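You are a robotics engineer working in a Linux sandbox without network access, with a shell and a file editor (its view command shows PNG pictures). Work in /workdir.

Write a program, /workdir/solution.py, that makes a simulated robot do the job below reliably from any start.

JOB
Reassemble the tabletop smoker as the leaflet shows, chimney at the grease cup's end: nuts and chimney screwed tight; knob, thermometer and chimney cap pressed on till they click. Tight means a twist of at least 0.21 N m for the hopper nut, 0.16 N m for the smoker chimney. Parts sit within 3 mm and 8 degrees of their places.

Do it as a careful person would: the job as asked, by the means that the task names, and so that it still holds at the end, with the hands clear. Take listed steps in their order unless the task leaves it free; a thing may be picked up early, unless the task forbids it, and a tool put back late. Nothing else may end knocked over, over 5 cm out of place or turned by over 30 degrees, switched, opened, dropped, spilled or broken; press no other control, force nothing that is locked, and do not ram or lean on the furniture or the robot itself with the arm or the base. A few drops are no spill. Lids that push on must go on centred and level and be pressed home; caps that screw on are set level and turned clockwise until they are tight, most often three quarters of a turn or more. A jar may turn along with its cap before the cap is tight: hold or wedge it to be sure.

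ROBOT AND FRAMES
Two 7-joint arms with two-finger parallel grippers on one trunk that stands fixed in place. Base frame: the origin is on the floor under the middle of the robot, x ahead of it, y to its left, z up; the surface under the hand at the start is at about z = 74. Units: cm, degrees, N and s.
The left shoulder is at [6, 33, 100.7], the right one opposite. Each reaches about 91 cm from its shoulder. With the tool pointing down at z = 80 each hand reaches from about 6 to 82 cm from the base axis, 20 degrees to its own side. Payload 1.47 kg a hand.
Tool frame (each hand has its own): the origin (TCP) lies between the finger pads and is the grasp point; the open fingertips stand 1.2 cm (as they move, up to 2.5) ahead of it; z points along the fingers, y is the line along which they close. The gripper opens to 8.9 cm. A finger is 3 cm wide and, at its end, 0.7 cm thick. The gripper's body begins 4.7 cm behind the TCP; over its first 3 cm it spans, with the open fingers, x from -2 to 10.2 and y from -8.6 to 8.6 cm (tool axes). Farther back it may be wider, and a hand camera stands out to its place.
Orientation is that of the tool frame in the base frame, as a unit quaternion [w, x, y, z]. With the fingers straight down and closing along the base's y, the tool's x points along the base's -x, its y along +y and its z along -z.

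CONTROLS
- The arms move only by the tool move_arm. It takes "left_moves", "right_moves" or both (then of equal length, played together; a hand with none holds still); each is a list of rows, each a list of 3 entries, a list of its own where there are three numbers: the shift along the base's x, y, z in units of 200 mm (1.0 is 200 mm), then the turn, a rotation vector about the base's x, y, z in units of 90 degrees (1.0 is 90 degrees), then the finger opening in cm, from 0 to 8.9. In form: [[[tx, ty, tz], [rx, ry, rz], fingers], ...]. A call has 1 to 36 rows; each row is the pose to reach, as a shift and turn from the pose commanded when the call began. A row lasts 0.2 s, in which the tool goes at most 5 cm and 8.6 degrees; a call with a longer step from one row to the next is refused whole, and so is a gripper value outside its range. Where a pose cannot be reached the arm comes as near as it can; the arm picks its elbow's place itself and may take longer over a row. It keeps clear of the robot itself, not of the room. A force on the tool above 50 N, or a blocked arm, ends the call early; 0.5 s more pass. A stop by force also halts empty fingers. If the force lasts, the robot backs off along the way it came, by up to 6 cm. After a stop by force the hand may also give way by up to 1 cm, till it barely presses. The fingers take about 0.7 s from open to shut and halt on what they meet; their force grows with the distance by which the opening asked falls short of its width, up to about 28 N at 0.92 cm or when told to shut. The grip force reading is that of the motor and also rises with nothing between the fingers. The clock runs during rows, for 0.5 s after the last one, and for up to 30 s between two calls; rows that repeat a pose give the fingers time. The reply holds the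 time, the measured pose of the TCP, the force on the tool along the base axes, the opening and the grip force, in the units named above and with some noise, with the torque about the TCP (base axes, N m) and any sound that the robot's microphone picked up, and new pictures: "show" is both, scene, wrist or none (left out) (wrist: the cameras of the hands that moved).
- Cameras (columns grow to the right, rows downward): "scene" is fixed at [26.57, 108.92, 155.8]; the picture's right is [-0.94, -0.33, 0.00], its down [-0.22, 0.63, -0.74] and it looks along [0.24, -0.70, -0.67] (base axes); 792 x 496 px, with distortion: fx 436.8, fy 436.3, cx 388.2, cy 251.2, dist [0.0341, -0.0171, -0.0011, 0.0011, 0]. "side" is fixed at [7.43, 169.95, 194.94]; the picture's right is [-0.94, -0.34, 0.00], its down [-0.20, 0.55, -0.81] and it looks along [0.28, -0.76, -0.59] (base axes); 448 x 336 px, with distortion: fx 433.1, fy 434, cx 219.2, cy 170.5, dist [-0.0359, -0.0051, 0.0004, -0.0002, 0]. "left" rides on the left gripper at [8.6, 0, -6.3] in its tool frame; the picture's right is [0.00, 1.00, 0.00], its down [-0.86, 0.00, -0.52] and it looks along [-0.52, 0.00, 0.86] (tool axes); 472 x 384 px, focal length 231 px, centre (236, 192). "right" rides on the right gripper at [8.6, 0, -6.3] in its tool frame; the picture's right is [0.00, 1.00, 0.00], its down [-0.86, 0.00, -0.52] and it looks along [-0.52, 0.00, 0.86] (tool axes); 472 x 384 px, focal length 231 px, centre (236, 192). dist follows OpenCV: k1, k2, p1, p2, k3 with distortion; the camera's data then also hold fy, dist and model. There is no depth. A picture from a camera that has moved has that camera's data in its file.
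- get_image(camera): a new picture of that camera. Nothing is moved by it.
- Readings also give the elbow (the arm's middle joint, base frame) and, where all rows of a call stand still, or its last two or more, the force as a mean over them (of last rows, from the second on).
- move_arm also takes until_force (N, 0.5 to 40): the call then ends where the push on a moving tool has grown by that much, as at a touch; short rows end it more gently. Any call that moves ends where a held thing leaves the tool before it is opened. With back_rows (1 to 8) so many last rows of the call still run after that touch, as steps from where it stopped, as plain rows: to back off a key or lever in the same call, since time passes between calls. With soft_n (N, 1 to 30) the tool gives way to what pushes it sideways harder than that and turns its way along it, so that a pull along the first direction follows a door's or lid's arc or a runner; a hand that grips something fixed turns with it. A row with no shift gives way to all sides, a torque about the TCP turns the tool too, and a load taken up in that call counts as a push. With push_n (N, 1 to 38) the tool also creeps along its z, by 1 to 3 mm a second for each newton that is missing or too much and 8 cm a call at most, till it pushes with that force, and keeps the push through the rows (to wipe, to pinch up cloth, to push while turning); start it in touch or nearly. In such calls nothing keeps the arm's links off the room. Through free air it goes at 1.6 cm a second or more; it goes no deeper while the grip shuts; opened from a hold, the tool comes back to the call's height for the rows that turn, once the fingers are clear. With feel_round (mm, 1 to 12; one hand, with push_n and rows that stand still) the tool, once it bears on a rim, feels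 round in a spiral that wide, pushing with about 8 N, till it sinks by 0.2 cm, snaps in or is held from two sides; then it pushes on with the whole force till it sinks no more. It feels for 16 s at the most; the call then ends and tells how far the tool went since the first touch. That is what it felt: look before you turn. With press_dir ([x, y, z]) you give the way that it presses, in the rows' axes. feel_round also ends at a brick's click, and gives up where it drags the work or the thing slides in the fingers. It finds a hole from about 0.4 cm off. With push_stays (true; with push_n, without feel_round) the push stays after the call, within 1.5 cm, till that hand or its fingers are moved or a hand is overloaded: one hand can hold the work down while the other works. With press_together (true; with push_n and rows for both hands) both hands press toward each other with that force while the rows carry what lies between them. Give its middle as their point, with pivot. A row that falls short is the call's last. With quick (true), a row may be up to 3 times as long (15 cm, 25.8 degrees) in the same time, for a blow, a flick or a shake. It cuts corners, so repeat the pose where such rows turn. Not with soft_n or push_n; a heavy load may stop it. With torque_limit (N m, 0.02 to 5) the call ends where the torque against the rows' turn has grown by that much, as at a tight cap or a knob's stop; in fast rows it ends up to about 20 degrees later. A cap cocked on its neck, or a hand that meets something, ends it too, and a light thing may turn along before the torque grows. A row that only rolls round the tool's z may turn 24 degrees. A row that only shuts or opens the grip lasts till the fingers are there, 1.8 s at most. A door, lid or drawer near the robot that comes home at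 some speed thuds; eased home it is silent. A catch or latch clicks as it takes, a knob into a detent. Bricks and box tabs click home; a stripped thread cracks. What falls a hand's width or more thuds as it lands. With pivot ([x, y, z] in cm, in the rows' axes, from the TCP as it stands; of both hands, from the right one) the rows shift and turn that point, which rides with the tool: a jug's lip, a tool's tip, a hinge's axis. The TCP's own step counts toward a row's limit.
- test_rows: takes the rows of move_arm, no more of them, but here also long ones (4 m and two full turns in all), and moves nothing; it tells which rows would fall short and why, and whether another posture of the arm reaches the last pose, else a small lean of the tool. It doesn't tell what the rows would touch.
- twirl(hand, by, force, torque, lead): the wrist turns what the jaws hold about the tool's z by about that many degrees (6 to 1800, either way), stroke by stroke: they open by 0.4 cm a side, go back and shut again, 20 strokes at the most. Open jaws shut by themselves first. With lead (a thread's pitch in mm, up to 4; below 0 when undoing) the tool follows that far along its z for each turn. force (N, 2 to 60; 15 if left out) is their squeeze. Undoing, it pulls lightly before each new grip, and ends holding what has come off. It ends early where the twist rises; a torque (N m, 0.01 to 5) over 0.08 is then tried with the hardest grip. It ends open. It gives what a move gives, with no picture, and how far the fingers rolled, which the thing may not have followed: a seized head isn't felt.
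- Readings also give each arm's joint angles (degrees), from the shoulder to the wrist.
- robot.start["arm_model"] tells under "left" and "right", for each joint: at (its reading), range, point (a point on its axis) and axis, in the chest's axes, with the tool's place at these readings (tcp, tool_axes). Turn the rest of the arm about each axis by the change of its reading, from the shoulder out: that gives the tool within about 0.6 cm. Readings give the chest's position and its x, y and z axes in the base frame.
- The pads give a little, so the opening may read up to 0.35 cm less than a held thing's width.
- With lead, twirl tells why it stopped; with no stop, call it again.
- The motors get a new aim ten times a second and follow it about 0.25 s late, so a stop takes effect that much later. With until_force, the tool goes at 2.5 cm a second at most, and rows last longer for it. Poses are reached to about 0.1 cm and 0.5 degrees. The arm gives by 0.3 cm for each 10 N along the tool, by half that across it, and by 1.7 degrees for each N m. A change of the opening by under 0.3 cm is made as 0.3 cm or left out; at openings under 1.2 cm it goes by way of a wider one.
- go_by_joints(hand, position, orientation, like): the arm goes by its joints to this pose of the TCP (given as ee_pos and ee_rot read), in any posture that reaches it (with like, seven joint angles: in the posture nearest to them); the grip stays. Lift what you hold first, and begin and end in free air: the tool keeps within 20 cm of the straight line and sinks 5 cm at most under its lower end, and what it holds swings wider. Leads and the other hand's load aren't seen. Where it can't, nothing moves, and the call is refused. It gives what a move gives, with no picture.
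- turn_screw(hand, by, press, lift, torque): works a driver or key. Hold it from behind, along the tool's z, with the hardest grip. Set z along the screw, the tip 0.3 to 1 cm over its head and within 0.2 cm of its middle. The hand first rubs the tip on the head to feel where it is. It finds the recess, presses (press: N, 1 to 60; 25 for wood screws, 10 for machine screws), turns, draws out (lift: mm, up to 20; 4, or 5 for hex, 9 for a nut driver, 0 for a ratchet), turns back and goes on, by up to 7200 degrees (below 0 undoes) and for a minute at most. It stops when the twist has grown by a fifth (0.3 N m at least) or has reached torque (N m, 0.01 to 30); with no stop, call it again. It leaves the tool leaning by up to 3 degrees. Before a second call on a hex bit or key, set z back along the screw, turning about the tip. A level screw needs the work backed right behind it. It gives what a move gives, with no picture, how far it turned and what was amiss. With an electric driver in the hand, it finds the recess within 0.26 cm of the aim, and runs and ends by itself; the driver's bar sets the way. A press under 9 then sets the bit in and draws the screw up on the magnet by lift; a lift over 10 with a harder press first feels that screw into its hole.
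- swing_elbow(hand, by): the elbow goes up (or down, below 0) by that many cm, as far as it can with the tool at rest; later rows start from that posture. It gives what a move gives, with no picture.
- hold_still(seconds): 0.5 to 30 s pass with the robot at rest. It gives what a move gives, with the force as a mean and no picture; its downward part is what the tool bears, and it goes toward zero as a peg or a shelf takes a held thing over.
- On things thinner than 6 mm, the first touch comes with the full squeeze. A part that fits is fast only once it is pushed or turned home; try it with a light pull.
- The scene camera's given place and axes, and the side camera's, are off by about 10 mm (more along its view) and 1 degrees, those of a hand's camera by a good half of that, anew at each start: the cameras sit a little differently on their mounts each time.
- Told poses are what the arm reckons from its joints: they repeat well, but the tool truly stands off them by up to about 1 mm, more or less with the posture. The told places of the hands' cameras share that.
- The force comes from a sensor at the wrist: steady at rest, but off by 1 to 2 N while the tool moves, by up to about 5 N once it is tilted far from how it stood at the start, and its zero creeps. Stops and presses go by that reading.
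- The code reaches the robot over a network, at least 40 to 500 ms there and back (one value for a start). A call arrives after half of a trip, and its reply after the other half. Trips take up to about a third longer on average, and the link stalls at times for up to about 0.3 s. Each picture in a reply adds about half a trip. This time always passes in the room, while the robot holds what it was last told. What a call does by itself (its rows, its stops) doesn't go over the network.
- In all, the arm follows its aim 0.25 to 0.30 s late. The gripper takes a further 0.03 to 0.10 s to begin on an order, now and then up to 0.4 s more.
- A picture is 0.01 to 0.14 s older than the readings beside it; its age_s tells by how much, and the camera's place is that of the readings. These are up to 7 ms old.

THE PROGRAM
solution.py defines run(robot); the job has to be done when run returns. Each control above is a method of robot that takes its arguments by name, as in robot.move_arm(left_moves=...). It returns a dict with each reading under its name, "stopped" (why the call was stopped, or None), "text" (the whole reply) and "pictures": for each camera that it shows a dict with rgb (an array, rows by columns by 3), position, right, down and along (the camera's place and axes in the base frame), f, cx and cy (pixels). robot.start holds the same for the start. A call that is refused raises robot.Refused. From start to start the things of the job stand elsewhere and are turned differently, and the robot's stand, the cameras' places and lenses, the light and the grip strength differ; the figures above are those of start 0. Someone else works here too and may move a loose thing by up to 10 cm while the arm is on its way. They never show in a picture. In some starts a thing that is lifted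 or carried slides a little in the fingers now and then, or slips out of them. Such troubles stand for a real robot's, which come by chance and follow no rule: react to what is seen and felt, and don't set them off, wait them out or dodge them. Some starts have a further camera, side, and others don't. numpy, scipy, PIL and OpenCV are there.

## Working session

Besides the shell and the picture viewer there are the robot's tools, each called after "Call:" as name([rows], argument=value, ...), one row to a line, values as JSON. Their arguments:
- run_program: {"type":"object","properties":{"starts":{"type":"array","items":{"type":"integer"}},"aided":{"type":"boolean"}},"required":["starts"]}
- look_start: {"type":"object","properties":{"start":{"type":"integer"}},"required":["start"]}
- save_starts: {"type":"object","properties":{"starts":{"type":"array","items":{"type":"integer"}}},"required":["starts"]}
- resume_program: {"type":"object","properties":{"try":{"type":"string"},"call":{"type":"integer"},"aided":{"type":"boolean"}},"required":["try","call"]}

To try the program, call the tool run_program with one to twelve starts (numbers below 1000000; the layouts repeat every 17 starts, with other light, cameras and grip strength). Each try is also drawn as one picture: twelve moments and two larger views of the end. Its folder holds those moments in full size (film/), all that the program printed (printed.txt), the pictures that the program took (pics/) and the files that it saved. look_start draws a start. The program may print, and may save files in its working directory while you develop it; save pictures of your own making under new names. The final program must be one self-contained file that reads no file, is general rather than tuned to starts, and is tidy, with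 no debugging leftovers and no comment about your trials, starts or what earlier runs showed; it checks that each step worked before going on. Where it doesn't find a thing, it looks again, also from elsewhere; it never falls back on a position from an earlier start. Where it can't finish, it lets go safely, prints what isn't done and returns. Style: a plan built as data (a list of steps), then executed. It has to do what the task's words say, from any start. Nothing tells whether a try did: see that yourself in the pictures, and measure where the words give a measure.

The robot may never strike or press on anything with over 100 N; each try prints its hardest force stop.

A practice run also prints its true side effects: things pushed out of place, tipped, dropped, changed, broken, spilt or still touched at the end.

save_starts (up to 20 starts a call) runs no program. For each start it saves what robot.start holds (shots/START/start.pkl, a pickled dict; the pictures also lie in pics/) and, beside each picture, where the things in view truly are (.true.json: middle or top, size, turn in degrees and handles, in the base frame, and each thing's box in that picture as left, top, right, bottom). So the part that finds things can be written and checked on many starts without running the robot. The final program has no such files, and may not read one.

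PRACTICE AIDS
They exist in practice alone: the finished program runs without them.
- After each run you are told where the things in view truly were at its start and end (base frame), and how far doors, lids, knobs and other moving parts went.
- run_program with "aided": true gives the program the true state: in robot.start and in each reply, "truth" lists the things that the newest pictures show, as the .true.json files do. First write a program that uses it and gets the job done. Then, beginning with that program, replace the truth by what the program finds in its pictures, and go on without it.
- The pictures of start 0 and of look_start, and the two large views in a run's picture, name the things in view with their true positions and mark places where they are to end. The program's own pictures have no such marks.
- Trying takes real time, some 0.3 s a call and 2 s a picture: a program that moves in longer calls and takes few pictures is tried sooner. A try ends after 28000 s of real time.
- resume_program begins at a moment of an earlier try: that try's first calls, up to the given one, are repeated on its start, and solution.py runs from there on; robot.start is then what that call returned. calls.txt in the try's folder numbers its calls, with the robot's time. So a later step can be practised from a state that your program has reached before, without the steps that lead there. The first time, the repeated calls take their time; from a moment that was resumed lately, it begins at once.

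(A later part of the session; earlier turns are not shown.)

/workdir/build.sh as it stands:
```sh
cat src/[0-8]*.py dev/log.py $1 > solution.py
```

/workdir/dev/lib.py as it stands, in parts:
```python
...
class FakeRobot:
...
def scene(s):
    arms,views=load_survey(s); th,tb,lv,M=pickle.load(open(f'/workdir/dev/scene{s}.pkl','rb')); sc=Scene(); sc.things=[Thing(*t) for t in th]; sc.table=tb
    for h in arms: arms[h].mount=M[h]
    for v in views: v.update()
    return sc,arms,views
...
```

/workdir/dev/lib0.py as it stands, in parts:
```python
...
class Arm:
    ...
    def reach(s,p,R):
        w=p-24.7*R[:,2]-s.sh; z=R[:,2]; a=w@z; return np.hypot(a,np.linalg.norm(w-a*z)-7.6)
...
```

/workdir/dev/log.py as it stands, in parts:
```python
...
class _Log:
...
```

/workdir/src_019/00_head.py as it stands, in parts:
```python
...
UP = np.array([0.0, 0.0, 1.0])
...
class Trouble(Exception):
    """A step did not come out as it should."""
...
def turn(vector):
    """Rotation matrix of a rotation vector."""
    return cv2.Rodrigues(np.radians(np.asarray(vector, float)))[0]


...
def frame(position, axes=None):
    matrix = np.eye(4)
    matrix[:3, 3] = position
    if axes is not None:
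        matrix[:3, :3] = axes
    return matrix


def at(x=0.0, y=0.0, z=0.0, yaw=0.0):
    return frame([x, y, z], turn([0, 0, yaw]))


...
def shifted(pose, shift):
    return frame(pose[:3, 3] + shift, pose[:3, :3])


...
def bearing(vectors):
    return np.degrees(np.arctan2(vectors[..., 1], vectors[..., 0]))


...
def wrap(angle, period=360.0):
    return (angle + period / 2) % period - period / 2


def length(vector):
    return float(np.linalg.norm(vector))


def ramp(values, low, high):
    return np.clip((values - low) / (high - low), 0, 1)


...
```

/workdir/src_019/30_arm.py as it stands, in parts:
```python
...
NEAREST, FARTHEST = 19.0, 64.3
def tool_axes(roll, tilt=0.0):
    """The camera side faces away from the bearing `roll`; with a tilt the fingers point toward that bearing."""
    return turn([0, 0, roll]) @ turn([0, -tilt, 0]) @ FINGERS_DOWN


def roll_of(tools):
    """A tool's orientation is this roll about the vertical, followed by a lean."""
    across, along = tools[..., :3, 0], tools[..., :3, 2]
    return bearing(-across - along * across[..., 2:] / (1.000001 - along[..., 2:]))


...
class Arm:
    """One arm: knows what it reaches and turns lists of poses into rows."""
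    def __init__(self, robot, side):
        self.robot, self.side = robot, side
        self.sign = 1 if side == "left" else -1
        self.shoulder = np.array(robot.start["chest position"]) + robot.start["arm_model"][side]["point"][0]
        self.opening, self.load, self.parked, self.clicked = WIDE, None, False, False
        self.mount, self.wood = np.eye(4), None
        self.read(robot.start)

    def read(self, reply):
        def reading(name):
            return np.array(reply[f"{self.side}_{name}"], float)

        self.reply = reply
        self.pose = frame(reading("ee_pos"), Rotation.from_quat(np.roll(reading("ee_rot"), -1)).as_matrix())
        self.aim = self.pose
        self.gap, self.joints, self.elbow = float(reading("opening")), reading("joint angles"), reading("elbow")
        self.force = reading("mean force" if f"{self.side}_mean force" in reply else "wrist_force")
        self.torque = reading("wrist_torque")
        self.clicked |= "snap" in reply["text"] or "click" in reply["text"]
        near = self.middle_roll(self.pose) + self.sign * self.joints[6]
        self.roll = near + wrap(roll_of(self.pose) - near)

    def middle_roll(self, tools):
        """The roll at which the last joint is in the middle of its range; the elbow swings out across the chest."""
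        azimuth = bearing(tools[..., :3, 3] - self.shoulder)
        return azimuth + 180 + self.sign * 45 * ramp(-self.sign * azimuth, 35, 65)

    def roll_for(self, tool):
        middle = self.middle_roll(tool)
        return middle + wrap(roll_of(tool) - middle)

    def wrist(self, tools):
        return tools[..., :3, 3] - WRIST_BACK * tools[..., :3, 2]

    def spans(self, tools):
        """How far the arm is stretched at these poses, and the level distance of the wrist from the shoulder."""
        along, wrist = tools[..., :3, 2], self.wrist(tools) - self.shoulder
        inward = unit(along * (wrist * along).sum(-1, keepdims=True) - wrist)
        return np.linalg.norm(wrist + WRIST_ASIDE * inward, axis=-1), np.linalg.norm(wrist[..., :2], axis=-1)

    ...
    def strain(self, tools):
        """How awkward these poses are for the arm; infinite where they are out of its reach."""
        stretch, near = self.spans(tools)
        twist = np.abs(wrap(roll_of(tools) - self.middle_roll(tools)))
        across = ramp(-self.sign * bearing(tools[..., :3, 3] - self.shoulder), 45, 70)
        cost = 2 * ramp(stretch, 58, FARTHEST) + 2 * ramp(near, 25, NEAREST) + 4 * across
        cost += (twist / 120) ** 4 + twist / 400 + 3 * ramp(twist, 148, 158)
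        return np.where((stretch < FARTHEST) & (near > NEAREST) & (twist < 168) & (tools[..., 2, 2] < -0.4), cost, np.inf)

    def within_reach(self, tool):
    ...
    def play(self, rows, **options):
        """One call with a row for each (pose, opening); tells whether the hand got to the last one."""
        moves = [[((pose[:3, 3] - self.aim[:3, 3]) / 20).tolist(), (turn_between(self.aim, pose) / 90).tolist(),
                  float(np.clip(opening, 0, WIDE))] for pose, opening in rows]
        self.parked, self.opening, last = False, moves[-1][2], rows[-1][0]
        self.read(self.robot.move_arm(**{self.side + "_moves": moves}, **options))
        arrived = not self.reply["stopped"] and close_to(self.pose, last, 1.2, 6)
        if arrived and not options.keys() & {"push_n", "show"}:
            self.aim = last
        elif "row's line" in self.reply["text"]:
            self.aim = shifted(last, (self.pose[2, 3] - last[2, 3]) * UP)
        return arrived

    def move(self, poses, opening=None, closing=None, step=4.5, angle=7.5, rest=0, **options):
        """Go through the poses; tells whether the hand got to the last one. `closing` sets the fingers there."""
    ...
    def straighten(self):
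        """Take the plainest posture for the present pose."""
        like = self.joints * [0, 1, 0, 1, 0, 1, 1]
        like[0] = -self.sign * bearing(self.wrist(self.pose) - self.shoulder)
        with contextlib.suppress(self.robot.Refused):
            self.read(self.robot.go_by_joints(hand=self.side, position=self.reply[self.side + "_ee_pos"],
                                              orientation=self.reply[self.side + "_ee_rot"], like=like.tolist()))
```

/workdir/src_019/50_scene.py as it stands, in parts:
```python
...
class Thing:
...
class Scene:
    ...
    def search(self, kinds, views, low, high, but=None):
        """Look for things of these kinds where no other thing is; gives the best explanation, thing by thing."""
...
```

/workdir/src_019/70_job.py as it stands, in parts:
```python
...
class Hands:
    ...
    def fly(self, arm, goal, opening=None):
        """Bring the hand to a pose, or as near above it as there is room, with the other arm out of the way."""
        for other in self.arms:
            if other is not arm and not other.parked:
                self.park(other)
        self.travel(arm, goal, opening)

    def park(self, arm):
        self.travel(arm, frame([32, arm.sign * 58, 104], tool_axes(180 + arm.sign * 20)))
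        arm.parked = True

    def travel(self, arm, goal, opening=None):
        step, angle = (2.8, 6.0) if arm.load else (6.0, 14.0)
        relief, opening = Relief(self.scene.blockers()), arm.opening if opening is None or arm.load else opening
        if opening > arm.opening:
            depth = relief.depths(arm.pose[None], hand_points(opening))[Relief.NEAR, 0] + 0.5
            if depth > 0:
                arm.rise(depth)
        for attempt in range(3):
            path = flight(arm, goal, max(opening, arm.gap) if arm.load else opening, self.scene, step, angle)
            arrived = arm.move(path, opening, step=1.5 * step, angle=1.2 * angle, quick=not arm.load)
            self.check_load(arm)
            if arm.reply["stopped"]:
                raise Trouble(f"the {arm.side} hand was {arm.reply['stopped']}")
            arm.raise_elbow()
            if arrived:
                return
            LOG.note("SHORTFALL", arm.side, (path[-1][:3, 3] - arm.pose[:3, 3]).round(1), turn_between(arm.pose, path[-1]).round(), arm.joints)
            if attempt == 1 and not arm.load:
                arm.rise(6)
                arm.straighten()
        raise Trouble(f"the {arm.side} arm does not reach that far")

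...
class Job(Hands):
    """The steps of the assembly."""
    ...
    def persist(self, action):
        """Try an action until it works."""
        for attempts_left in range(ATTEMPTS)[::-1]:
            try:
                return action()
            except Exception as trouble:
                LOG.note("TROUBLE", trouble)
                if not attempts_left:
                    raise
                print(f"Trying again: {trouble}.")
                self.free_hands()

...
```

```bash
cd /workdir; export OMP_NUM_THREADS=1 OPENBLAS_NUM_THREADS=1
python - <<'E'
from tools.ed import *
sub('30_arm.py','''        self.mount, self.wood = np.eye(4), None
''','''        self.mount, self.wood, self.misses = np.eye(4), None, []
''')
sub('30_arm.py','''        self.roll = near + wrap(roll_of(self.pose) - near)
''','''        self.roll = near + wrap(roll_of(self.pose) - near)
        self.tangled = np.abs(self.joints[[2, 4]]).max() > 110
''')
sub('30_arm.py','''        """How awkward these poses are for the arm; infinite where they are out of its reach."""
        stretch, near = self.spans(tools)
''','''        """How awkward these poses are for the arm, more so near those that it has missed; infinite if out of reach."""
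        (stretch, near), wrist = self.spans(tools), self.wrist(tools)
''')
sub('30_arm.py','''        return np.where((stretch < FARTHEST) & (near > NEAREST) & (twist < 168) & (tools[..., 2, 2] < -0.4), cost, np.inf)
''','''        cost += sum(8 * ramp(np.linalg.norm(wrist - self.wrist(miss), axis=-1), 18, 8) for miss in self.misses)
        off_trunk = np.linalg.norm(wrist[..., :2], axis=-1) > 15
        off_other = np.linalg.norm(wrist - self.shoulder * [1, -1, 1], axis=-1) > 28
        within = (stretch < FARTHEST) & (near > NEAREST) & (twist < 168) & (tools[..., 2, 2] < -0.4)
        return np.where(within & off_trunk & off_other, cost, np.inf)
''')
sub('30_arm.py','''        like = self.joints * [0, 1, 0, 1, 0, 1, 1]
        like[0] = -self.sign * bearing(self.wrist(self.pose) - self.shoulder)
''','''        azimuth, twist = bearing(self.wrist(self.pose) - self.shoulder), self.roll_for(self.pose) - self.middle_roll(self.pose)
        like = [-self.sign * azimuth, 0, 0, self.joints[3], 0, 60, self.sign * twist]
''')
sub('30_arm.py','''like=like.tolist()''','''like=list(map(float, like))''')
sub('70_job.py','''            if other is not arm and not other.parked:
''','''            if not other.parked and (other is not arm or arm.tangled and not arm.load):
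''')
sub('70_job.py','''        arm.parked = True

    def travel''','''        if arm.tangled:
            arm.straighten()
        arm.parked = True

    def travel''')
sub('70_job.py','''        raise Trouble(f"the {arm.side} arm does not reach that far")''','''        arm.misses.append(goal)
        raise Trouble(f"the {arm.side} arm does not reach that far")''')
sub('70_job.py','''        """Try an action until it works."""
''','''        """Try an action until it works."""
        for arm in self.arms:
            arm.misses = []
''')
E
cat > dev/x_flip.py <<'E'
def run(robot):
    global LOG
    LOG=_Log(robot); np.set_printoptions(suppress=True,linewidth=200)
    job=Job(LOG); L,R=job.arms; job.scene.table=np.array([[30,-65],[110,-65],[110,70],[30,70]],np.float32)
    job.scene.things=[Thing('smoker',at(65,19,74+6,-90))]
    def go(arm,pose,tag):
        try: job.fly(arm,pose)
        except Trouble as t: print('   trouble',t)
        print(tag,arm.pose[:3,3].round(),arm.joints,arm.tangled)
    g=np.array(%s); h=np.array(%s)
    go(R,shifted(g,6*UP),'grip')
    R.move([h],step=2.8,angle=6); print('carry',R.pose[:3,3].round(),R.joints,R.tangled)
    go(R,frame([50,-30,100],tool_axes(180)),'next')
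    go(R,shifted(g,6*UP),'grip')
    R.move([shifted(h,[-17,-18,0])],step=2.8,angle=6); print('carry',R.pose[:3,3].round(),R.joints,R.tangled)
    go(L,np.array(%s),'left1')
    print(R.joints)
    go(L,np.array(%s),'left2')
    go(L,frame([50,30,100],tool_axes(180)),'next')
    go(R,frame([50,-30,100],tool_axes(180)),'next')
    print(L.joints)
E
python - <<'E'
from dev.lib import *
def poses(s,side,i):
    L=[x for x in read(f'/workdir/runs/019_start{s}') if x[0]!='keep']; a=Arm(FakeRobot(L[0][2]),side); a.read(L[i-1][2]); p=a.pose; m=L[i][1][side+'_moves'][-1]
    return p,frame(p[:3,3]+20*np.array(m[0]),turn(90*np.array(m[1]))@p[:3,:3])
g=poses(70,'right',580)[0]; h=poses(70,'right',582)[1]; a,b=poses(73,'left',46)
print(g.round(2),h.round(2),a.round(2),b.round(2))
s=open('dev/x_flip.py').read()%tuple(x.tolist() for x in(g,h,a,b)); open('dev/x_flip.py','w').write(s)
E
sh build.sh dev/x_flip.py
```

```text
[[  0.62   0.08   0.78  84.38]
 [  0.06  -1.     0.06 -42.75]
 [  0.79   0.01  -0.62  79.48]
 [  0.     0.     0.     1.  ]] [[-0.    1.   -0.   64.95]
 [ 0.62  0.    0.79 24.69]
 [ 0.79 -0.   -0.62 92.46]
 [ 0.    0.    0.    1.  ]] [[-0.96 -0.    0.29 66.  ]
 [-0.    1.   -0.   70.79]
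 [-0.29 -0.   -0.96 97.68]
 [ 0.    0.    0.    1.  ]] [[-0.9  -0.34  0.27 77.69]
 [-0.33  0.94  0.1  12.53]
 [-0.29 -0.   -0.96 97.53]
 [ 0.    0.    0.    1.  ]]
```

Call:
run_program(starts=[2])

```text
start 2: the program ran to its end; ended at 60 s after 20 calls; force stops 0; side effects: none; picture: runs/020_start2/film.png
truly, at the start (base frame, cm): pellet auger middle [46.0, -10.7, 75.6], turned 1.0 degrees; auger motor middle [49.6, -2.4, 76.3], turned 27.0 degrees; draft fan middle [44.0, -22.2, 76.8], turned -77.0 degrees; small pellet hopper middle [58.6, -21.6, 78.5], turned -94.0 degrees; hopper guard middle [65.5, -40.0, 75.2], turned 118.0 degrees; hopper cover middle [44.2, -37.9, 75.5], turned 99.0 degrees; fire pot middle [47.2, 32.9, 75.8], turned 73.0 degrees; burn plate middle [37.8, 12.7, 76.0], turned 72.0 degrees; heat baffle middle [44.8, 47.7, 77.1], turned 85.0 degrees; small drip pan middle [62.8, 55.2, 74.9], turned -79.0 degrees; half grate middle [80.9, -23.6, 75.2], turned -90.0 degrees; half grate middle [85.1, -42.7, 75.2], turned 5.0 degrees; grease cup middle [47.2, 24.2, 76.4], turned -173.0 degrees; smoker hood middle [93.1, 52.3, 79.5], turned -163.0 degrees; control knob middle [42.7, 4.8, 74.9], turned 53.0 degrees; hopper nut middle [38.4, -21.1, 74.7], turned -3.0 degrees
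truly, at the end (base frame, cm): pellet auger middle [46.0, -10.7, 75.6], turned 1.0 degrees; auger motor middle [49.6, -2.4, 76.3], turned 27.0 degrees; draft fan middle [44.0, -22.2, 76.8], turned -77.0 degrees; small pellet hopper middle [58.6, -21.6, 78.5], turned -94.0 degrees; hopper guard middle [65.5, -40.0, 75.2], turned 118.0 degrees; hopper cover middle [44.2, -37.9, 75.5], turned 99.0 degrees; fire pot middle [47.2, 32.9, 75.8], turned 73.0 degrees; burn plate middle [37.8, 12.7, 76.0], turned 72.0 degrees; heat baffle middle [44.8, 47.7, 77.1], turned 85.0 degrees; small drip pan middle [62.8, 55.2, 74.9], turned -79.0 degrees; half grate middle [80.9, -23.6, 75.2], turned -90.0 degrees; half grate middle [85.1, -42.7, 75.2], turned 5.0 degrees; grease cup middle [47.2, 24.2, 76.4], turned -173.0 degrees; smoker hood middle [93.1, 52.3, 79.5], turned -163.0 degrees; control knob middle [42.7, 4.8, 74.9], turned 53.0 degrees; hopper nut middle [38.4, -21.1, 74.7], turned -3.0 degrees
grip [ 84. -43.  86.] [ 14.2  55.2 -29.2  75.6  98.8  20.7 -84.8] False
carry [65. 25. 92.] [ 40.6  65.  -12.9  40.9  65.7  55.7 -82.2] False
next [ 50. -30. 100.] [ 55.6 -10.1 -48.4 118.5  -8.1  68.4  10.6] False
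grip [ 84. -43.  86.] [  1.   51.9  -7.7  75.4  84.3  10.4 -85. ] False
carry [48.  7. 92.] [  23.    12.5   10.1  121.3   75.4   41.3 -115.8] False
left1 [66. 71. 98.] [-22.5  40.7 -21.1  63.8  26.3  65.7 134.4] False
[-25.2 -24.1 -15.5 127.4  -6.4  76.  -17.6]
left2 [78. 13. 98.] [  16.8   55.1    6.3   37.1  -16.7   75.2 -137.4] False
next [ 50.  30. 100.] [ 12.2  -6.9  -8.  119.1  -1.   67.5   4.7] False
next [ 50. -30. 100.] [ -6.   -6.6   9.4 118.6   1.   68.1   2.9] False
[ -7.9 -26.8 -29.1 127.  -12.8  77.  -11.7]
```

```bash
cd /workdir; python - <<'E'
s=open('dev/x_flip.py').read()
i=s.index("    go(R,shifted(g,6*UP),'grip')")
s=s[:i]+'''    def force(arm,like):
        arm.read(LOG.go_by_joints(hand=arm.side,position=arm.reply[arm.side+'_ee_pos'],orientation=arm.reply[arm.side+'_ee_rot'],like=like)); print('forced',arm.joints,arm.tangled)
    go(R,shifted(h,[-22,-28,14]),'mid')
    force(R,[10.6,23.3,23.1,97.7,-146,-32.5,117.7])
    go(R,frame([50,-30,100],tool_axes(180)),'next')
    go(R,frame([40,-40,108],tool_axes(120)),'next')
    force(R,[0,0,0,120,170,-70,-120])
    go(R,frame([50,-30,100],tool_axes(180)),'next')
    go(L,frame([30,52,105],tool_axes(100)),'l')
    force(L,[125,42.7,-147.6,164,-11.9,54.7,97])
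    go(L,frame([50,30,100],tool_axes(180)),'next')
    go(L,frame([45,40,110],tool_axes(230)),'l')
    force(L,[0,0,0,120,-170,-70,-120])
    go(R,frame([50,-30,100],tool_axes(180)),'next')
    print(L.joints)
'''
open('dev/x_flip.py','w').write(s)
E
sh build.sh dev/x_flip.py
```

```text
(no output)
```

Call:
run_program(starts=[2])

```text
start 2: the program ran to its end; ended at 95 s after 30 calls; force stops 0; side effects: none; picture: runs/021_start2/film.png
truly, at the start (base frame, cm): pellet auger middle [46.0, -10.7, 75.6], turned 1.0 degrees; auger motor middle [49.6, -2.4, 76.3], turned 27.0 degrees; draft fan middle [44.0, -22.2, 76.8], turned -77.0 degrees; small pellet hopper middle [58.6, -21.6, 78.5], turned -94.0 degrees; hopper guard middle [65.5, -40.0, 75.2], turned 118.0 degrees; hopper cover middle [44.2, -37.9, 75.5], turned 99.0 degrees; fire pot middle [47.2, 32.9, 75.8], turned 73.0 degrees; burn plate middle [37.8, 12.7, 76.0], turned 72.0 degrees; heat baffle middle [44.8, 47.7, 77.1], turned 85.0 degrees; small drip pan middle [62.8, 55.2, 74.9], turned -79.0 degrees; half grate middle [80.9, -23.6, 75.2], turned -90.0 degrees; half grate middle [85.1, -42.7, 75.2], turned 5.0 degrees; grease cup middle [47.2, 24.2, 76.4], turned -173.0 degrees; smoker hood middle [93.1, 52.3, 79.5], turned -163.0 degrees; control knob middle [42.7, 4.8, 74.9], turned 53.0 degrees; hopper nut middle [38.4, -21.1, 74.7], turned -3.0 degrees
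truly, at the end (base frame, cm): pellet auger middle [46.0, -10.7, 75.6], turned 1.0 degrees; auger motor middle [49.6, -2.4, 76.3], turned 27.0 degrees; draft fan middle [44.0, -22.2, 76.8], turned -77.0 degrees; small pellet hopper middle [58.6, -21.6, 78.5], turned -94.0 degrees; hopper guard middle [65.5, -40.0, 75.2], turned 118.0 degrees; hopper cover middle [44.2, -37.9, 75.5], turned 99.0 degrees; fire pot middle [47.2, 32.9, 75.8], turned 73.0 degrees; burn plate middle [37.8, 12.7, 76.0], turned 72.0 degrees; heat baffle middle [44.8, 47.7, 77.1], turned 85.0 degrees; small drip pan middle [62.8, 55.2, 74.9], turned -79.0 degrees; half grate middle [80.9, -23.6, 75.2], turned -90.0 degrees; half grate middle [85.1, -42.7, 75.2], turned 5.0 degrees; grease cup middle [47.2, 24.2, 76.4], turned -173.0 degrees; smoker hood middle [93.1, 52.3, 79.5], turned -163.0 degrees; control knob middle [42.7, 4.8, 74.9], turned 53.0 degrees; hopper nut middle [38.4, -21.1, 74.7], turned -3.0 degrees
mid [ 43.  -3. 106.] [ 44.2 -17.  -20.8 131.7  53.6  53.8 -96.1] False
forced [ -24.    15.1   41.5  103.5 -131.6  -58.9   81.5] True
next [ 50. -30. 100.] [-19.6  -6.9  22.6 118.4   2.7  68.3   1.8] False
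next [ 40. -40. 108.] [-33.9 -26.7  17.  122.6   7.7  83.5  40.8] False
forced [ -59.8    6.5   53.    93.6  175.1  -82.7 -126.1] True
next [ 50. -30. 100.] [-15.8  -7.   18.5 118.7   2.5  68.1   1.9] False
l [ 30.  52. 105.] [ -19.6  -35.3  -13.8  133.7   -8.2   80.9 -109.8] False
forced [  33.4   89.7 -140.2  125.9   54.6  128.2  174.8] True
next [ 50.  30. 100.] [-22.   -7.6  24.4 119.    3.5  67.8   0.8] False
l [ 45.  40. 110.] [-34.4 -16.7  20.3 111.1   5.7  84.8  34.3] False
forced [  10.2   16.8  -28.2   75.8 -172.   -89.2 -147.4] True
next [ 50. -30. 100.] [-15.6  -6.6  18.4 118.4   2.4  68.4   1.6] False
[-35.9 -23.3  -6.4 127.7  -2.9  75.6 -21. ]
```

```bash
cd /workdir; f(){ echo "== $1"; grep '^#' runs/019_start$1/log.txt | grep -v 'STROKE\|CREEP' | grep -B$3 -A$4 "$2" | cut -c1-170; }; f 70 'pot does not' 44 9 | awk '!/TOUCH/ || NR%4==0'; f 71 'did not close' 8 8; f 73 'did not close' 6 6; f 79 'did not close' 6 6; echo == 76; grep '^#' runs/019_start76/log.txt | grep 'take\|FIND\|DOWN\|SWEEP\|HEMM' | cut -c3-70 | tr '\n' ';'
```

```text
== 70
# take pot left tilt 8 cost 2.4
# REFINE pot score 0.61 moved [ 0.   -0.01 -0.01] at [47.24 32.86 75.84] tilt 0
# gap 5.51 of 5.58 force [-0.26  0.02 -0.24]
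# SLIDE pot 0 [ 0.02 -0.02  0.  ] [-0. -0. -0.] 0.61
# HOST smoker edges 0.53 [-0.02  0.02 -0.01]
# SEAT pot short 0.36 [ 0.   1.6 -0.1]
# SLIDE pot 0 [ 0.04 -0.03 -0.06] [0. 0. 0.] 0.59
# SEARCH pot look_again short 0.43 [-0.04 -0.02]
# SEARCH pot feel_round short 0.37 [-0.12  0.08]
# TOUCH [0.18 0.  ] 0.38
# TOUCH [0.25 0.25] 0.84
# TOUCH [-0.25 -0.25] 1.13
# SEARCH pot touch_about short 0.95 [-0.46  0.03]
# SYNC [-0.77  0.03  0.02] [ 0.4  1.5 -0.4]
# SLIDE pot 0 [ 0.02  0.01 -0.05] [ 0. -0. -0.] 0.18
# HOST smoker edges 0.52 [ 0.   -0.   -0.01]
# SEAT pot short 1.01 [0.2 0.4 0. ]
# SLIDE pot 0 [ 0.03 -0.01  0.01] [ 0. -0. -0.] 0.20
# SEARCH pot look_again short 1.01 [ 0.08 -0.02]
# SEARCH pot feel_round short 0.41 [-0.08  0.13]
# TOUCH [-0.   -0.18] 0.56
# TOUCH [-0.35  0.  ] 0.41
# TOUCH [ 0.35 -0.  ] 0.74
# SEARCH pot touch_about short 0.74 [ 0.36 -0.03]
# TROUBLE the pot does not go into its place
# SLIDE pot 0 [0.12 0.   0.29] [ 0. -0. -0.] 0.28
# DOWN pot short 0.08 tilt 8 [40.  3.] part tilt 0
# take pot left tilt 8 cost 3.0
# REFINE pot score 0.56 moved [ 0.1  -0.05 -0.01] at [40.1   2.95 75.84] tilt 0
# gap 5.49 of 5.58 force [0.29 0.57 0.01]
# SLIDE pot 0 [ 0.01 -0.03 -0.02] [ 0. -0.  0.] 0.58
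# HOST smoker edges 0.53 [-0.03  0.02 -0.  ]
# SEAT pot short 0.36 [0.  1.  0.1]
# SLIDE pot 0 [ 0.09 -0.04 -0.03] [ 0. -0. -0.] 0.60
== 71
# SLIDE cover 0 [0.05 0.04 0.01] [ 0.  -0.1 -0. ] 0.72
# HOST hopper edges 0.62 [-0.01  0.02 -0.  ]
# SEAT cover short -0.07 [-0.9 -0.1  0. ]
# HOST hopper edges 0.68 [-0.01  0.01 -0.  ]
# CHECK cover 0.69 [0.09 0.06 0.  ] [ 0.  0. -0.]
# take cup left tilt 20 cost 3.8
# REFINE cup score 0.71 moved [ 0.04 -0.01  0.02] at [50.07 10.33 76.42] tilt 0
# gap 3.04 of 4.35 force [ 0.27 -0.71  0.11]
# TROUBLE the fingers did not close on the cup
# FIND cup 0.52 [40.7  8.1 76.4] 0 False
# take cup left tilt 8 cost 2.7
# REFINE cup score 0.52 moved [-0.04 -0.01 -0.01] at [40.7   8.09 76.37] tilt 0
# gap 4.36 of 4.35 force [ 0.12 -0.57  0.48]
# SLIDE cup 0 [ 0.14  0.01 -0.04] [ 0. -0.  0.] 0.78
# HOST smoker edges 0.60 [-0.08  0.01  0.  ]
# SEAT cup short 0.01 [ 0.4 -0.5  0.2]
# HOST smoker edges 0.63 [-0.07  0.03  0.01]
== 73
# HOST smoker edges 0.54 [-0.02  0.03 -0.01]
# SEAT nut short 0.80 [-0.4 -0.3  0.3]
# SCREW nut right span 170 tilt 0 high 0.80
# take nut right tilt 0 cost 2.1
# REFINE nut score 0.81 moved [-0.    0.09  0.01] at [ 22.77 -11.44  74.79] tilt 0
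# gap 1.55 of 2.90 force [-0.29  0.02  0.23]
# TROUBLE the fingers did not close on the nut
# FIND nut 0.72 [ 26.7 -20.7  74.7] 0 False
# take nut right tilt 0 cost 1.9
# REFINE nut score 0.71 moved [-0.    0.05 -0.01] at [ 26.69 -20.63  74.69] tilt 0
# gap 2.87 of 2.90 force [-0.49  0.12  0.06]
# SLIDE nut 0 [ 0.01 -0.03 -0.04] [ 0. -0.  0.] 0.76
# HOST smoker edges 0.64 [ 0.03  0.02 -0.  ]
== 79
# SEAT hopper short -0.01 [-0.9 -0.2 -1.3]
# HOST smoker edges 0.59 [-0.01 -0.01 -0.01]
# CHECK hopper 0.55 [0.08 0.08 0.  ] [0. 0. 0.]
# take nut right tilt 0 cost 2.4
# REFINE nut score 0.72 moved [ 0.01 -0.01 -0.01] at [ 40.69 -40.23  74.68] tilt 0
# gap 1.58 of 2.90 force [-0.46 -0.22  0.2 ]
# TROUBLE the fingers did not close on the nut
# FIND nut 0.68 [ 46.5 -39.9  74.7] 0 False
# take nut right tilt 0 cost 2.6
# REFINE nut score 0.66 moved [ 0.04  0.02 -0.01] at [ 46.51 -39.83  74.69] tilt 0
# gap 2.87 of 2.90 force [-0.56 -0.27  0.19]
# SLIDE nut 0 [ 0.03 -0.01 -0.01] [ 0. -0.  0.] 0.74
# HOST smoker edges 0.52 [ 0.    0.01 -0.01]
== 76
HEMMED ['thermometer'];take thermometer left tilt 2 cost 4.6;DOWN thermometer short 0.00 tilt 2 [34.  7.] part tilt 0;take knob right tilt 0 cost 1.7;take fan right tilt 0 cost 0.7;take motor right tilt 0 cost 0.4;take auger right tilt 3 cost 2.3;take hopper right tilt 0 cost 0.1;take nut right tilt 0 cost 3.0;take nut right tilt 0 cost 1.0;take guard right tilt 0 cost 0.1;take cover right tilt 0 cost 0.2;take cup left tilt 8 cost 2.6;take pot left tilt 8 cost 2.4;take plate left tilt 0 cost 4.2;FIND plate 0.33 [59.9 14.1 79.3] 2 True;FIND plate 0.34 [59.9 14.2 79.3] 2 True;FIND plate 0.34 [59.9 14.2 79.3] 3 True;FIND plate 0.34 [59.9 14.2 79.3] 2 True;take plate left tilt 30 cost 8.6;take baffle left tilt 0 cost 0.3;take pan left tilt 0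 cost 0.7;take grate right tilt 14 cost 2.7;take grate right tilt 40 cost 6.0;take hood left tilt 20 cost 10.0;take thermometer left tilt 0 cost 0.7;take chimney left tilt 60 cost 7.3;DOWN chimney short 0.02 tilt 30 [50. 37.] part tilt 0;take chimney left tilt 0 cost 0.0;take cap left tilt 0 cost 0.4;
```

```bash
cd /workdir; grep '^#' runs/019_start70/log.txt | grep -A22 'pot does not' | tail -14| cut -c1-120; n=$(grep -n 'take pot' runs/019_start70/log.txt | head -1 | cut -d: -f1); sed -n "$((n+12)),$((n+75))p" runs/019_start70/log.txt | sed 's/| opening.*joint angles: \[[^]]*\]//; s/move_arm//; s/time_s: [0-9.]* |//; s/wrist_//g' | grep -v "'left_moves': 3}" | cut -c1-215; grep '^#' runs/019_start76/log.txt | grep -A32 'take plate left tilt 0' | cut -c1-120; grep -h 'SEAT pot' runs/01[789]_*/log.txt | awk '{printf "%s ",$5}'
```

```text
# SLIDE pot 0 [ 0.09 -0.04 -0.03] [ 0. -0. -0.] 0.60
# SEARCH pot look_again short 0.38 [0.01 0.04]
# TOUCH [0. 0.] 0.40
# SEARCH pot feel_round short 0.13 [0.04 0.07]
# HOST smoker edges 0.57 [ 0.    0.01 -0.01]
# CHECK pot 0.59 [0.02 0.05 0.  ] [0. 0. 0.]
# take plate left tilt 0 cost 4.2
# REFINE plate score 0.58 moved [-0.02 -0.01 -0.05] at [37.78 12.65 75.96] tilt 0
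# gap 0.99 of 1.00 force [-0.35  0.17 -0.1 ]
# SLIDE plate 0 [ 0.04  0.04 -0.05] [ 0. -0.  0.] 0.61
# HOST pot edges 0.70 [ 0.02 -0.06  0.  ]
# SEAT plate short 0.11 [-0.2 -0.1  0.4]
# HOST pot edges 0.67 [0.01 0.03 0.02]
# CHECK plate 0.49 [ 0.04 -0.06  0.  ] [0. 0. 0.]
389 [1848]  {'left_moves': 17, 'quick': False}  ee_pos: [64.95, 18.97, 91.01] | force: [0.2, 0.1, -1.5] | torque: [-0.05, -0.02, -0.03] 
390 [1859]  {'left_moves': 18, 'until_force': 7}  ee_pos: [64.97, 18.95, 82.98] | force: [-0.2, 0.2, -1.6] | torque: [-0.04, -0.07, -0.02] 
391 [1862]  {'left_moves': 2, 'show': 'wrist'}  ee_pos: [64.97, 18.95, 82.99] | force: [-0.1, 0.2, -1.3] | mean force: [-0.13, 0.17, -1.56] | torque: [-0.05, -0.05, -0.02] 
# SLIDE pot 0 [ 0.02 -0.02  0.  ] [-0. -0. -0.] 0.61
# HOST smoker edges 0.53 [-0.02  0.02 -0.01]
392 [1871]  {'left_moves': 21, 'until_force': 4}  ee_pos: [64.9, 19.11, 81.31] | force: [0.0, 1.6, -0.1] | torque: [-0.06, -0.02, -0.02]  | stopped in row 16 (left hand): the force on the tool changed by as much as 
# SEAT pot short 0.36 [ 0.   1.6 -0.1]
393 [1875]  {'left_moves': 2, 'show': 'wrist'}  ee_pos: [64.86, 18.98, 81.38] | force: [0.2, 1.1, -0.6] | mean force: [0.17, 1.39, -0.4] | torque: [-0.04, -0.06, -0.01] 
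# SLIDE pot 0 [ 0.04 -0.03 -0.06] [0. 0. 0.] 0.59
# SEARCH pot look_again short 0.43 [-0.04 -0.02]
395 [1885]  {'left_moves': 11, 'until_force': 4}  ee_pos: [64.98, 19.1, 81.3] | force: [0.0, 0.7, 0.0] | torque: [-0.15, -0.06, -0.01]  | stopped in row 6 (left hand): the force on the tool changed by as much as was
# TOUCH [0. 0.] 0.35
396 [1938]  {'left_moves': 2, 'push_n': 8, 'feel_round': 3.5, 'press_dir': [0, 0, -1]}  ee_pos: [64.67, 19.09, 81.31] | force: [11.8, -0.7, 2.3] | mean force: [-0.56, 1.28, 6.13] | torque: [-0.19, -0.37, 0.0]  | the
# SEARCH pot feel_round short 0.37 [-0.12  0.08]
398 [1946]  {'left_moves': 9, 'until_force': 4}  ee_pos: [64.6, 19.06, 81.33] | force: [2.2, 0.8, -0.8] | torque: [-0.08, -0.15, -0.02]  | stopped in row 2 (left hand): the force on the tool changed by as much as wa
# TOUCH [0.18 0.  ] 0.38
400 [1955]  {'left_moves': 12, 'until_force': 4}  ee_pos: [64.35, 19.04, 81.68] | force: [2.9, -0.2, -1.1] | torque: [-0.05, -0.2, -0.02]  | stopped in row 6 (left hand): the force on the tool changed by as much as 
# TOUCH [0.   0.18] 0.73
402 [1965]  {'left_moves': 14, 'until_force': 4}  ee_pos: [64.22, 19.09, 81.95] | force: [2.7, 0.8, -1.1] | torque: [-0.03, -0.14, -0.03]  | stopped in row 5 (left hand): the force on the tool changed by as much as 
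# TOUCH [-0.18  0.  ] 1.00
404 [1975]  {'left_moves': 15, 'until_force': 4}  ee_pos: [64.25, 18.91, 81.81] | force: [1.0, 1.0, 0.0] | torque: [-0.02, -0.01, -0.03]  | stopped in row 7 (left hand): the force on the tool changed by as much as w
# TOUCH [-0.   -0.18] 0.86
406 [1982]  {'left_moves': 14, 'until_force': 4}  ee_pos: [64.39, 19.23, 81.79] | force: [0.1, 0.0, -0.1] | torque: [-0.04, -0.02, -0.01]  | stopped in row 5 (left hand): the force on the tool changed by as much as 
# TOUCH [0.25 0.25] 0.84
408 [1993]  {'left_moves': 15, 'until_force': 4}  ee_pos: [64.23, 19.22, 81.79] | force: [1.6, -2.2, 0.0] | torque: [-0.14, -0.1, -0.04]  | stopped in row 7 (left hand): the force on the tool changed by as much as w
# TOUCH [0.   0.35] 0.84
410 [2003]  {'left_moves': 15, 'until_force': 4}  ee_pos: [64.13, 19.22, 81.96] | force: [3.3, -1.8, -0.8] | torque: [-0.1, -0.15, 0.0]  | stopped in row 7 (left hand): the force on the tool changed by as much as wa
# TOUCH [-0.25  0.25] 1.01
412 [2014]  {'left_moves': 16, 'until_force': 4}  ee_pos: [64.0, 19.12, 82.0] | force: [2.5, -0.3, -1.1] | torque: [-0.1, -0.14, -0.03]  | stopped in row 6 (left hand): the force on the tool changed by as much as wa
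# TOUCH [-0.35  0.  ] 1.05
414 [2024]  {'left_moves': 16, 'until_force': 4}  ee_pos: [63.99, 18.95, 82.08] | force: [2.1, 2.3, -1.3] | torque: [0.01, -0.08, -0.03]  | stopped in row 6 (left hand): the force on the tool changed by as much as w
# TOUCH [-0.25 -0.25] 1.13
416 [2033]  {'left_moves': 17, 'until_force': 4}  ee_pos: [64.18, 18.84, 82.1] | force: [1.3, 2.4, -1.8] | torque: [0.07, -0.07, -0.02]  | stopped in row 7 (left hand): the force on the tool changed by as much as wa
# TOUCH [-0.   -0.35] 1.15
418 [2042]  {'left_moves': 17, 'until_force': 4}  ee_pos: [64.46, 18.73, 81.9] | force: [0.2, 0.0, -0.6] | torque: [-0.06, -0.07, -0.01]  | stopped in row 8 (left hand): the force on the tool changed by as much as w
# TOUCH [ 0.25 -0.25] 0.95
420 [2050]  {'left_moves': 15, 'until_force': 4}  ee_pos: [64.54, 18.99, 81.9] | force: [0.2, 0.2, -0.4] | torque: [-0.06, -0.06, -0.01]  | stopped in row 5 (left hand): the force on the tool changed by as much as w
# TOUCH [ 0.35 -0.  ] 0.95
# SEARCH pot touch_about short 0.95 [-0.46  0.03]
421 [2053]  {'left_moves': 4}  ee_pos: [64.48, 19.05, 83.92] | force: [-0.2, 0.4, -1.9] | torque: [-0.08, -0.06, -0.01] 
422 [2056]  {'left_moves': 1, 'quick': False}  ee_pos: [64.12, 19.02, 83.05] | force: [-0.1, 0.0, -1.4] | torque: [-0.02, -0.05, 0.0] 
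423 [2058]  {'left_moves': 4}  ee_pos: [64.13, 19.02, 83.07] | force: [-0.2, 0.4, -1.4] | mean force: [-0.11, 0.26, -1.5] | torque: [-0.07, -0.06, -0.01] 
# SYNC [-0.77  0.03  0.02] [ 0.4  1.5 -0.4]
424 [2060]  {'left_moves': 2, 'until_force': 7}  ee_pos: [64.93, 19.02, 82.89] | force: [-0.2, 0.2, -1.6] | torque: [-0.06, -0.06, -0.02] 
425 [2063]  {'left_moves': 2, 'show': 'wrist'}  ee_pos: [64.9, 19.01, 82.89] | force: [-0.2, 0.4, -1.7] | mean force: [-0.14, 0.31, -1.53] | torque: [-0.09, -0.08, -0.03] 
# SLIDE pot 0 [ 0.02  0.01 -0.05] [ 0. -0. -0.] 0.18
# HOST smoker edges 0.52 [ 0.   -0.   -0.01]
426 [2071]  {'left_moves': 20, 'until_force': 4}  ee_pos: [64.98, 18.97, 81.95] | force: [0.2, 0.4, 0.0] | torque: [-0.07, 0.0, -0.02]  | stopped in row 12 (left hand): the force on the tool changed by as much as wa
# SEAT pot short 1.01 [0.2 0.4 0. ]
427 [2076]  {'left_moves': 2, 'show': 'wrist'}  ee_pos: [64.98, 18.97, 81.95] | force: [0.2, 0.3, -0.2] | mean force: [0.2, 0.28, -0.14] | torque: [-0.04, -0.04, -0.02] 
# SLIDE pot 0 [ 0.03 -0.01  0.01] [ 0. -0. -0.] 0.20
# take plate left tilt 0 cost 4.2
# REFINE plate score 0.47 moved [-0.01 -0.02 -0.03] at [31.2  14.63 75.91] tilt 0
# gap 1.01 of 1.00 force [-0.32  0.2  -0.15]
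# SYNC [ 0.05 -0.    0.18] [-0.   0.2  0.3]
# SLIDE plate 0 [ 0.05  0.03 -0.02] [-0.  0. -0.] 0.40
# HOST pot edges 0.69 [-0.01 -0.02  0.01]
# SEAT plate short 0.05 [-0.2  0.3 -0.2]
# HOST pot edges 0.56 [-0.01 -0.    0.01]
# CHECK plate 0.31 [-0.    0.01  0.  ] [0. 0. 0.]
# HOST pot edges 0.55 [-0.   -0.    0.01]
# CHECK plate 0.33 [-0.01  0.01  0.  ] [0. 0. 0.]
# CHECK plate 0.34 [-0.06  0.06  0.  ] [0. 0. 0.]
# FIND plate 0.33 [59.9 14.1 79.3] 2 True
# CHECK plate 0.34 [-0.06  0.06  0.  ] [0. 0. 0.]
# FIND plate 0.34 [59.9 14.2 79.3] 2 True
# CHECK plate 0.34 [-0.06  0.06  0.  ] [0. 0. 0.]
# FIND plate 0.34 [59.9 14.2 79.3] 3 True
# CHECK plate 0.34 [-0.06  0.06  0.  ] [0. 0. 0.]
# FIND plate 0.34 [59.9 14.2 79.3] 2 True
# take plate left tilt 30 cost 8.6
# REFINE plate score 0.44 moved [ 0.13 -0.08 -0.02] at [60.   14.07 79.25] tilt 1
# gap 1.01 of 1.00 force [ 0.76 -0.67 -1.  ]
# SLIDE plate 0 [0.12 0.03 0.14] [-0.  0. -0.] 0.64
# HOST pot edges 0.75 [-0.    0.01  0.  ]
# SEAT plate short -0.13 [ 1.1 -0.4 -0.7]
# HOST pot edges 0.64 [ 0.02 -0.    0.  ]
# CHECK plate 0.39 [-0.13  0.05  0.  ] [-0. -0.  0.]
# take baffle left tilt 0 cost 0.3
# REFINE baffle score 0.52 moved [-0.06 -0.02 -0.03] at [38.98 44.09 77.04] tilt 0
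# gap 0.39 of 0.39 force [-0.26  0.37  0.36]
# SLIDE baffle 0 [ 0.03  0.13 -0.17] [ 0. -1. -0.] [0.53 0.41 0.58 0.28 0.11 0.1 ]
# HOST smoker edges 0.58 [ 0.01 -0.03  0.02]
# SEAT baffle short -0.03 [-0.1  0.2 -2.7]
0.37 0.06 0.23 0.48 0.11 0.06 0.08 0.13 0.35 0.29 0.15 0.16 0.27 0.07 0.28 0.01 0.04 0.48 0.38 0.32 0.32 0.44 0.31 0.41 0.37 -0.02 0.08 0.36 1.01 0.36 0.32 0.01 0.05 0.39 0.15 0.47 0.07 0.15 0.10 
```

```bash
cd /workdir; grep -h 'feel_round.: 3.5' runs/019_start70/log.txt | sed 's/.*joint angles: \[[^]]*\]//' | cut -c1-300; python - <<'E'
import glob,re,collections
import numpy as np
G=collections.defaultdict(list);B=collections.defaultdict(list);F=collections.Counter()
for d in sorted(glob.glob('runs/01[789]_start*')):
    N=[l[2:] for l in open(d+'/log.txt').read().split('\n') if l.startswith('#') and not l.startswith(('# HOST','# SYNC'))]
    for a,b in zip(N,N[1:]):
        if b.startswith('CHECK'):
            w=b.split(); off=np.array(re.search(r'\[([^\]]*)\]',b)[1].split(),float)
            if a.startswith(('SEAT','SEARCH')): G[w[1]].append(float(w[2]))
            elif not a.startswith(('CHECK','FIND')) and length(off)<.45 if (length:=np.linalg.norm) else 0: B[w[1]].append(float(w[2]))
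        if b.startswith('SEARCH'): w=b.split(); F[w[1],w[2],float(w[4])<(1.2 if w[1]=='nut' else .95 if w[1] in('chimney','cap') else .6 if w[1]=='knob' else 2.2 if w[1]=='thermometer' else .25)]+=1
for k in G: print(k,'after seat',np.sort(G[k])[:7],'after slip',np.sort(B[k])[::-1][:6])
print(sorted((k,v) for k,v in F.items() if k[1]!='look_again'))
E
```

```text
 | the right tool went since the first touch: [-0.01, 0.0, -0.03] | stopped in row 2 (right hand): it sank and bears again, or is held from two sides; the commanded pose is now the measured one
 | the left tool went since the first touch: [-0.28, 0.0, 0.02]
 | the left tool went since the first touch: [-0.12, 0.1, -0.55] | stopped in row 2 (left hand): it sank and bears again, or is held from two sides; the commanded pose is now the measured one
 | the left tool went since the first touch: [-0.09, 0.18, -0.25]
 | the left tool went since the first touch: [0.09, 0.13, -0.61] | stopped in row 2 (left hand): it sank and bears again, or is held from two sides; the commanded pose is now the measured one
fan after seat [0.35 0.41 0.45 0.48 0.48 0.49 0.5 ] after slip [0.68 0.66 0.65 0.62 0.61 0.55]
motor after seat [0.44 0.44 0.49 0.49 0.5  0.51 0.52] after slip [0.64 0.63 0.61 0.6  0.59 0.59]
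auger after seat [0.42 0.43 0.43 0.44 0.44 0.45 0.46] after slip []
hopper after seat [0.48 0.49 0.49 0.51 0.52 0.55 0.56] after slip []
guard after seat [0.55 0.55 0.55 0.55 0.56 0.56 0.56] after slip [0.]
cover after seat [0.47 0.48 0.52 0.53 0.56 0.56 0.6 ] after slip [0.7  0.63 0.3  0.29 0.29 0.  ]
cup after seat [0.5  0.53 0.54 0.56 0.56 0.56 0.58] after slip [0.74 0.71 0.68 0.53 0.23 0.19]
pot after seat [0.48 0.48 0.49 0.51 0.51 0.51 0.54] after slip [0.65 0.64 0.62 0.6  0.6  0.59]
plate after seat [0.31 0.35 0.36 0.36 0.38 0.39 0.39] after slip [0.63 0.62 0.48 0.41 0.31 0.22]
baffle after seat [0.49 0.51 0.55 0.57 0.59 0.61 0.66] after slip [0.78 0.78 0.74 0.74 0.72 0.66]
pan after seat [0.41 0.42 0.49 0.49 0.5  0.53 0.54] after slip [0.63 0.6  0.6  0.56 0.32 0.  ]
grate after seat [0.38 0.45 0.48 0.49 0.51 0.53 0.54] after slip [0.68 0.63 0.58 0.36 0.  ]
hood after seat [0.44 0.52 0.58 0.61 0.62 0.62 0.65] after slip [0.77 0.73 0.66 0.08 0.  ]
[(('auger', 'touch_about', True), 7), (('baffle', 'feel_round', False), 8), (('baffle', 'touch_about', False), 8), (('baffle', 'touch_about', True), 5), (('cap', 'feel_round', True), 5), (('chimney', 'feel_round', True), 3), (('cover', 'feel_round', True), 1), (('cover', 'touch_about', False), 1), (('fan', 'feel_round', False), 2), (('fan', 'touch_about', False), 2), (('fan', 'touch_about', True), 11), (('grate', 'feel_round', True), 1), (('grate', 'touch_about', False), 2), (('grate', 'touch_about', True), 2), (('hood', 'feel_round', False), 2), (('hood', 'touch_about', False), 2), (('hood', 'touch_about', True), 4), (('hopper', 'touch_about', True), 2), (('knob', 'feel_round', True), 16), (('motor', 'touch_about', True), 7), (('nut', 'feel_round', True), 16), (('plate', 'feel_round', False), 12), (('plate', 'touch_about',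 False), 12), (('pot', 'feel_round', False), 5), (('pot', 'feel_round', True), 14), (('pot', 'touch_about', False), 5), (('thermometer', 'feel_round', True), 13)]
```

```bash
cd /workdir; for k in pot plate baffle fan hood; do echo $k; grep -c "TROUBLE the $k does not go" runs/01[789]_*/log.txt | grep -v ':0' | tr '\n' ' '; echo; done; grep -H 'SEARCH pot \(feel\|touch\)' runs/01[789]_*/log.txt | sed 's/runs.//; s/.log.txt:# SEARCH pot//' | cut -c1-70; sed -n 1,200p tools/tab.py | head -30
```

```text
pot
runs/019_start70/log.txt:1 
plate
runs/018_start51/log.txt:3 runs/018_start52/log.txt:3 
baffle
runs/018_start67/log.txt:4 
fan

hood
runs/017_start45/log.txt:1 
017_start34 feel_round short 0.20 [-0.33  0.02]
017_start39 feel_round short 0.16 [0.05 0.16]
017_start46 feel_round short 0.37 [-0.31  0.07]
017_start46 touch_about short 0.94 [0.44 0.02]
018_start52 feel_round short 0.24 [-0.2  -0.03]
018_start54 feel_round short 0.17 [0.08 0.06]
018_start59 feel_round short 0.24 [-0.21  0.22]
018_start61 feel_round short 0.12 [0.06 0.13]
018_start63 feel_round short 0.34 [-0.12  0.06]
018_start63 touch_about short 0.46 [ 0.   -0.08]
018_start63 feel_round short 0.18 [-0.07  0.06]
018_start64 feel_round short 0.16 [0.18 0.03]
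018_start66 feel_round short 0.17 [-0.06  0.13]
018_start67 feel_round short 0.39 [-0.09 -0.01]
018_start67 touch_about short 0.50 [0.13 0.01]
018_start67 feel_round short 0.18 [-0.07  0.16]
019_start70 feel_round short 0.37 [-0.12  0.08]
019_start70 touch_about short 0.95 [-0.46  0.03]
019_start70 feel_round short 0.41 [-0.08  0.13]
019_start70 touch_about short 0.74 [ 0.36 -0.03]
019_start70 feel_round short 0.13 [0.04 0.07]
019_start71 feel_round short 0.19 [0.05 0.05]
019_start74 feel_round short 0.17 [0.12 0.05]
019_start76 feel_round short 0.19 [-0.18  0.11]
import sys,glob,re,collections
run=sys.argv[1]; key=sys.argv[2]; D=collections.defaultdict(list)
for f in sorted(glob.glob(f'/workdir/runs/{run}_start*/log.txt'),key=lambda f:int(re.search(r'start(\d+)',f)[1])):
    s=re.search(r'start(\d+)',f)[1]; kind=None
    for l in open(f):
        m=re.match(r'# take (\w+)',l)
        if m: kind=m[1]
        m=re.search(key,l)
        if m: D[kind].append((s+':' if '-s' in sys.argv else '')+'/'.join(re.sub(r'\s+',' ',g or '').strip() for g in m.groups()))
for k,v in D.items(): print(k,' | '.join(v))
```

```bash
cd /workdir; python - <<'E'
import glob,re,collections
import numpy as np
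np.set_printoptions(suppress=True,precision=2,linewidth=200)
G=collections.defaultdict(list)
for d in sorted(glob.glob('runs/01[79]_start*')):
    N=[l[2:] for l in open(d+'/log.txt').read().split('\n') if l.startswith('#') and not l.startswith(('# SYNC'))]
    vec=lambda b:np.array(re.search(r'\[([^\]]*)\]',b)[1].split(),float)[:2]
    for i,b in enumerate(N):
        if b.startswith('CHECK') and N[i-2].startswith('SEAT') and N[i-3].startswith('HOST') and N[i-4].startswith('SLIDE'):
            w=b.split(); G[w[1]].append(np.r_[vec(b),vec(N[i-1]),vec(N[i-3]),vec(N[i-4]),vec(N[i-2])])
print('check | host after | host before | slide | force')
for k,v in G.items(): v=np.array(v); print('%-7s'%k,len(v),v.mean(0),v.std(0))
E
ls runs/019_start74; ls runs/019_start74/film | head -30
```

```text
check | host after | host before | slide | force
plate   16 [ 0.02  0.01  0.02  0.02  0.01 -0.02  0.02  0.02  0.26 -0.03] [0.06 0.08 0.03 0.04 0.03 0.03 0.08 0.04 0.55 0.5 ]
grate   28 [ 0.06  0.02  0.03  0.    0.01 -0.01 -0.    0.01 -0.15 -0.28] [0.22 0.09 0.2  0.05 0.09 0.05 0.06 0.03 0.59 0.61]
fan     9 [ 0.01  0.02  0.02 -0.   -0.01  0.03 -0.   -0.01 -0.    0.1 ] [0.07 0.09 0.01 0.02 0.05 0.03 0.05 0.03 0.23 0.16]
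auger   9 [ 0.08 -0.01  0.02 -0.02 -0.01  0.03  0.    0.02 -0.24  0.06] [0.04 0.03 0.05 0.03 0.05 0.05 0.02 0.03 0.14 0.24]
hopper  11 [ 0.04  0.04  0.02 -0.01  0.04 -0.05 -0.    0.02 -0.16 -0.15] [0.04 0.04 0.03 0.02 0.03 0.03 0.03 0.02 0.53 0.51]
guard   12 [ 0.06  0.02 -0.01 -0.01  0.01  0.01  0.    0.   -0.09 -0.13] [0.05 0.05 0.01 0.01 0.03 0.05 0.03 0.04 0.31 0.32]
cup     11 [ 0.04  0.06 -0.04  0.01 -0.07 -0.02  0.07 -0.02  0.12  0.03] [0.05 0.05 0.05 0.02 0.07 0.07 0.05 0.07 0.37 0.53]
pot     8 [-0.   -0.    0.01  0.04 -0.03 -0.01 -0.01 -0.01  0.4  -0.05] [0.06 0.03 0.02 0.04 0.04 0.04 0.05 0.05 0.88 0.94]
baffle  9 [ 0.03  0.05 -0.01 -0.01  0.02  0.02 -0.01  0.04 -0.11  0.24] [0.08 0.06 0.04 0.01 0.02 0.03 0.07 0.09 0.22 0.44]
pan     13 [-0.01 -0.05  0.01 -0.03  0.    0.   -0.01  0.   -0.05  0.14] [0.04 0.09 0.01 0.03 0.   0.   0.02 0.06 0.4  0.48]
motor   10 [ 0.05  0.05  0.    0.   -0.01  0.    0.02 -0.02  0.09  0.1 ] [0.05 0.02 0.02 0.02 0.03 0.04 0.06 0.04 0.25 0.28]
cover   11 [ 0.05  0.07 -0.01  0.    0.    0.    0.03 -0.01 -0.3  -0.21] [0.05 0.04 0.01 0.01 0.02 0.01 0.03 0.03 0.43 0.33]
hood    10 [-0.02  0.04 -0.    0.    0.    0.    0.02  0.01 -0.1  -0.15] [0.05 0.09 0.01 0.03 0.   0.   0.06 0.04 0.65 0.67]
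calls.txt
film
film.png
log.pkl
log.txt
pics
printed.txt
solution.py
00_0s.png
01_39s.png
02_105s.png
03_171s.png
04_242s.png
05_345s.png
06_480s.png
07_662s.png
08_870s.png
09_1074s.png
10_1257s.png
11_1399s.png
```

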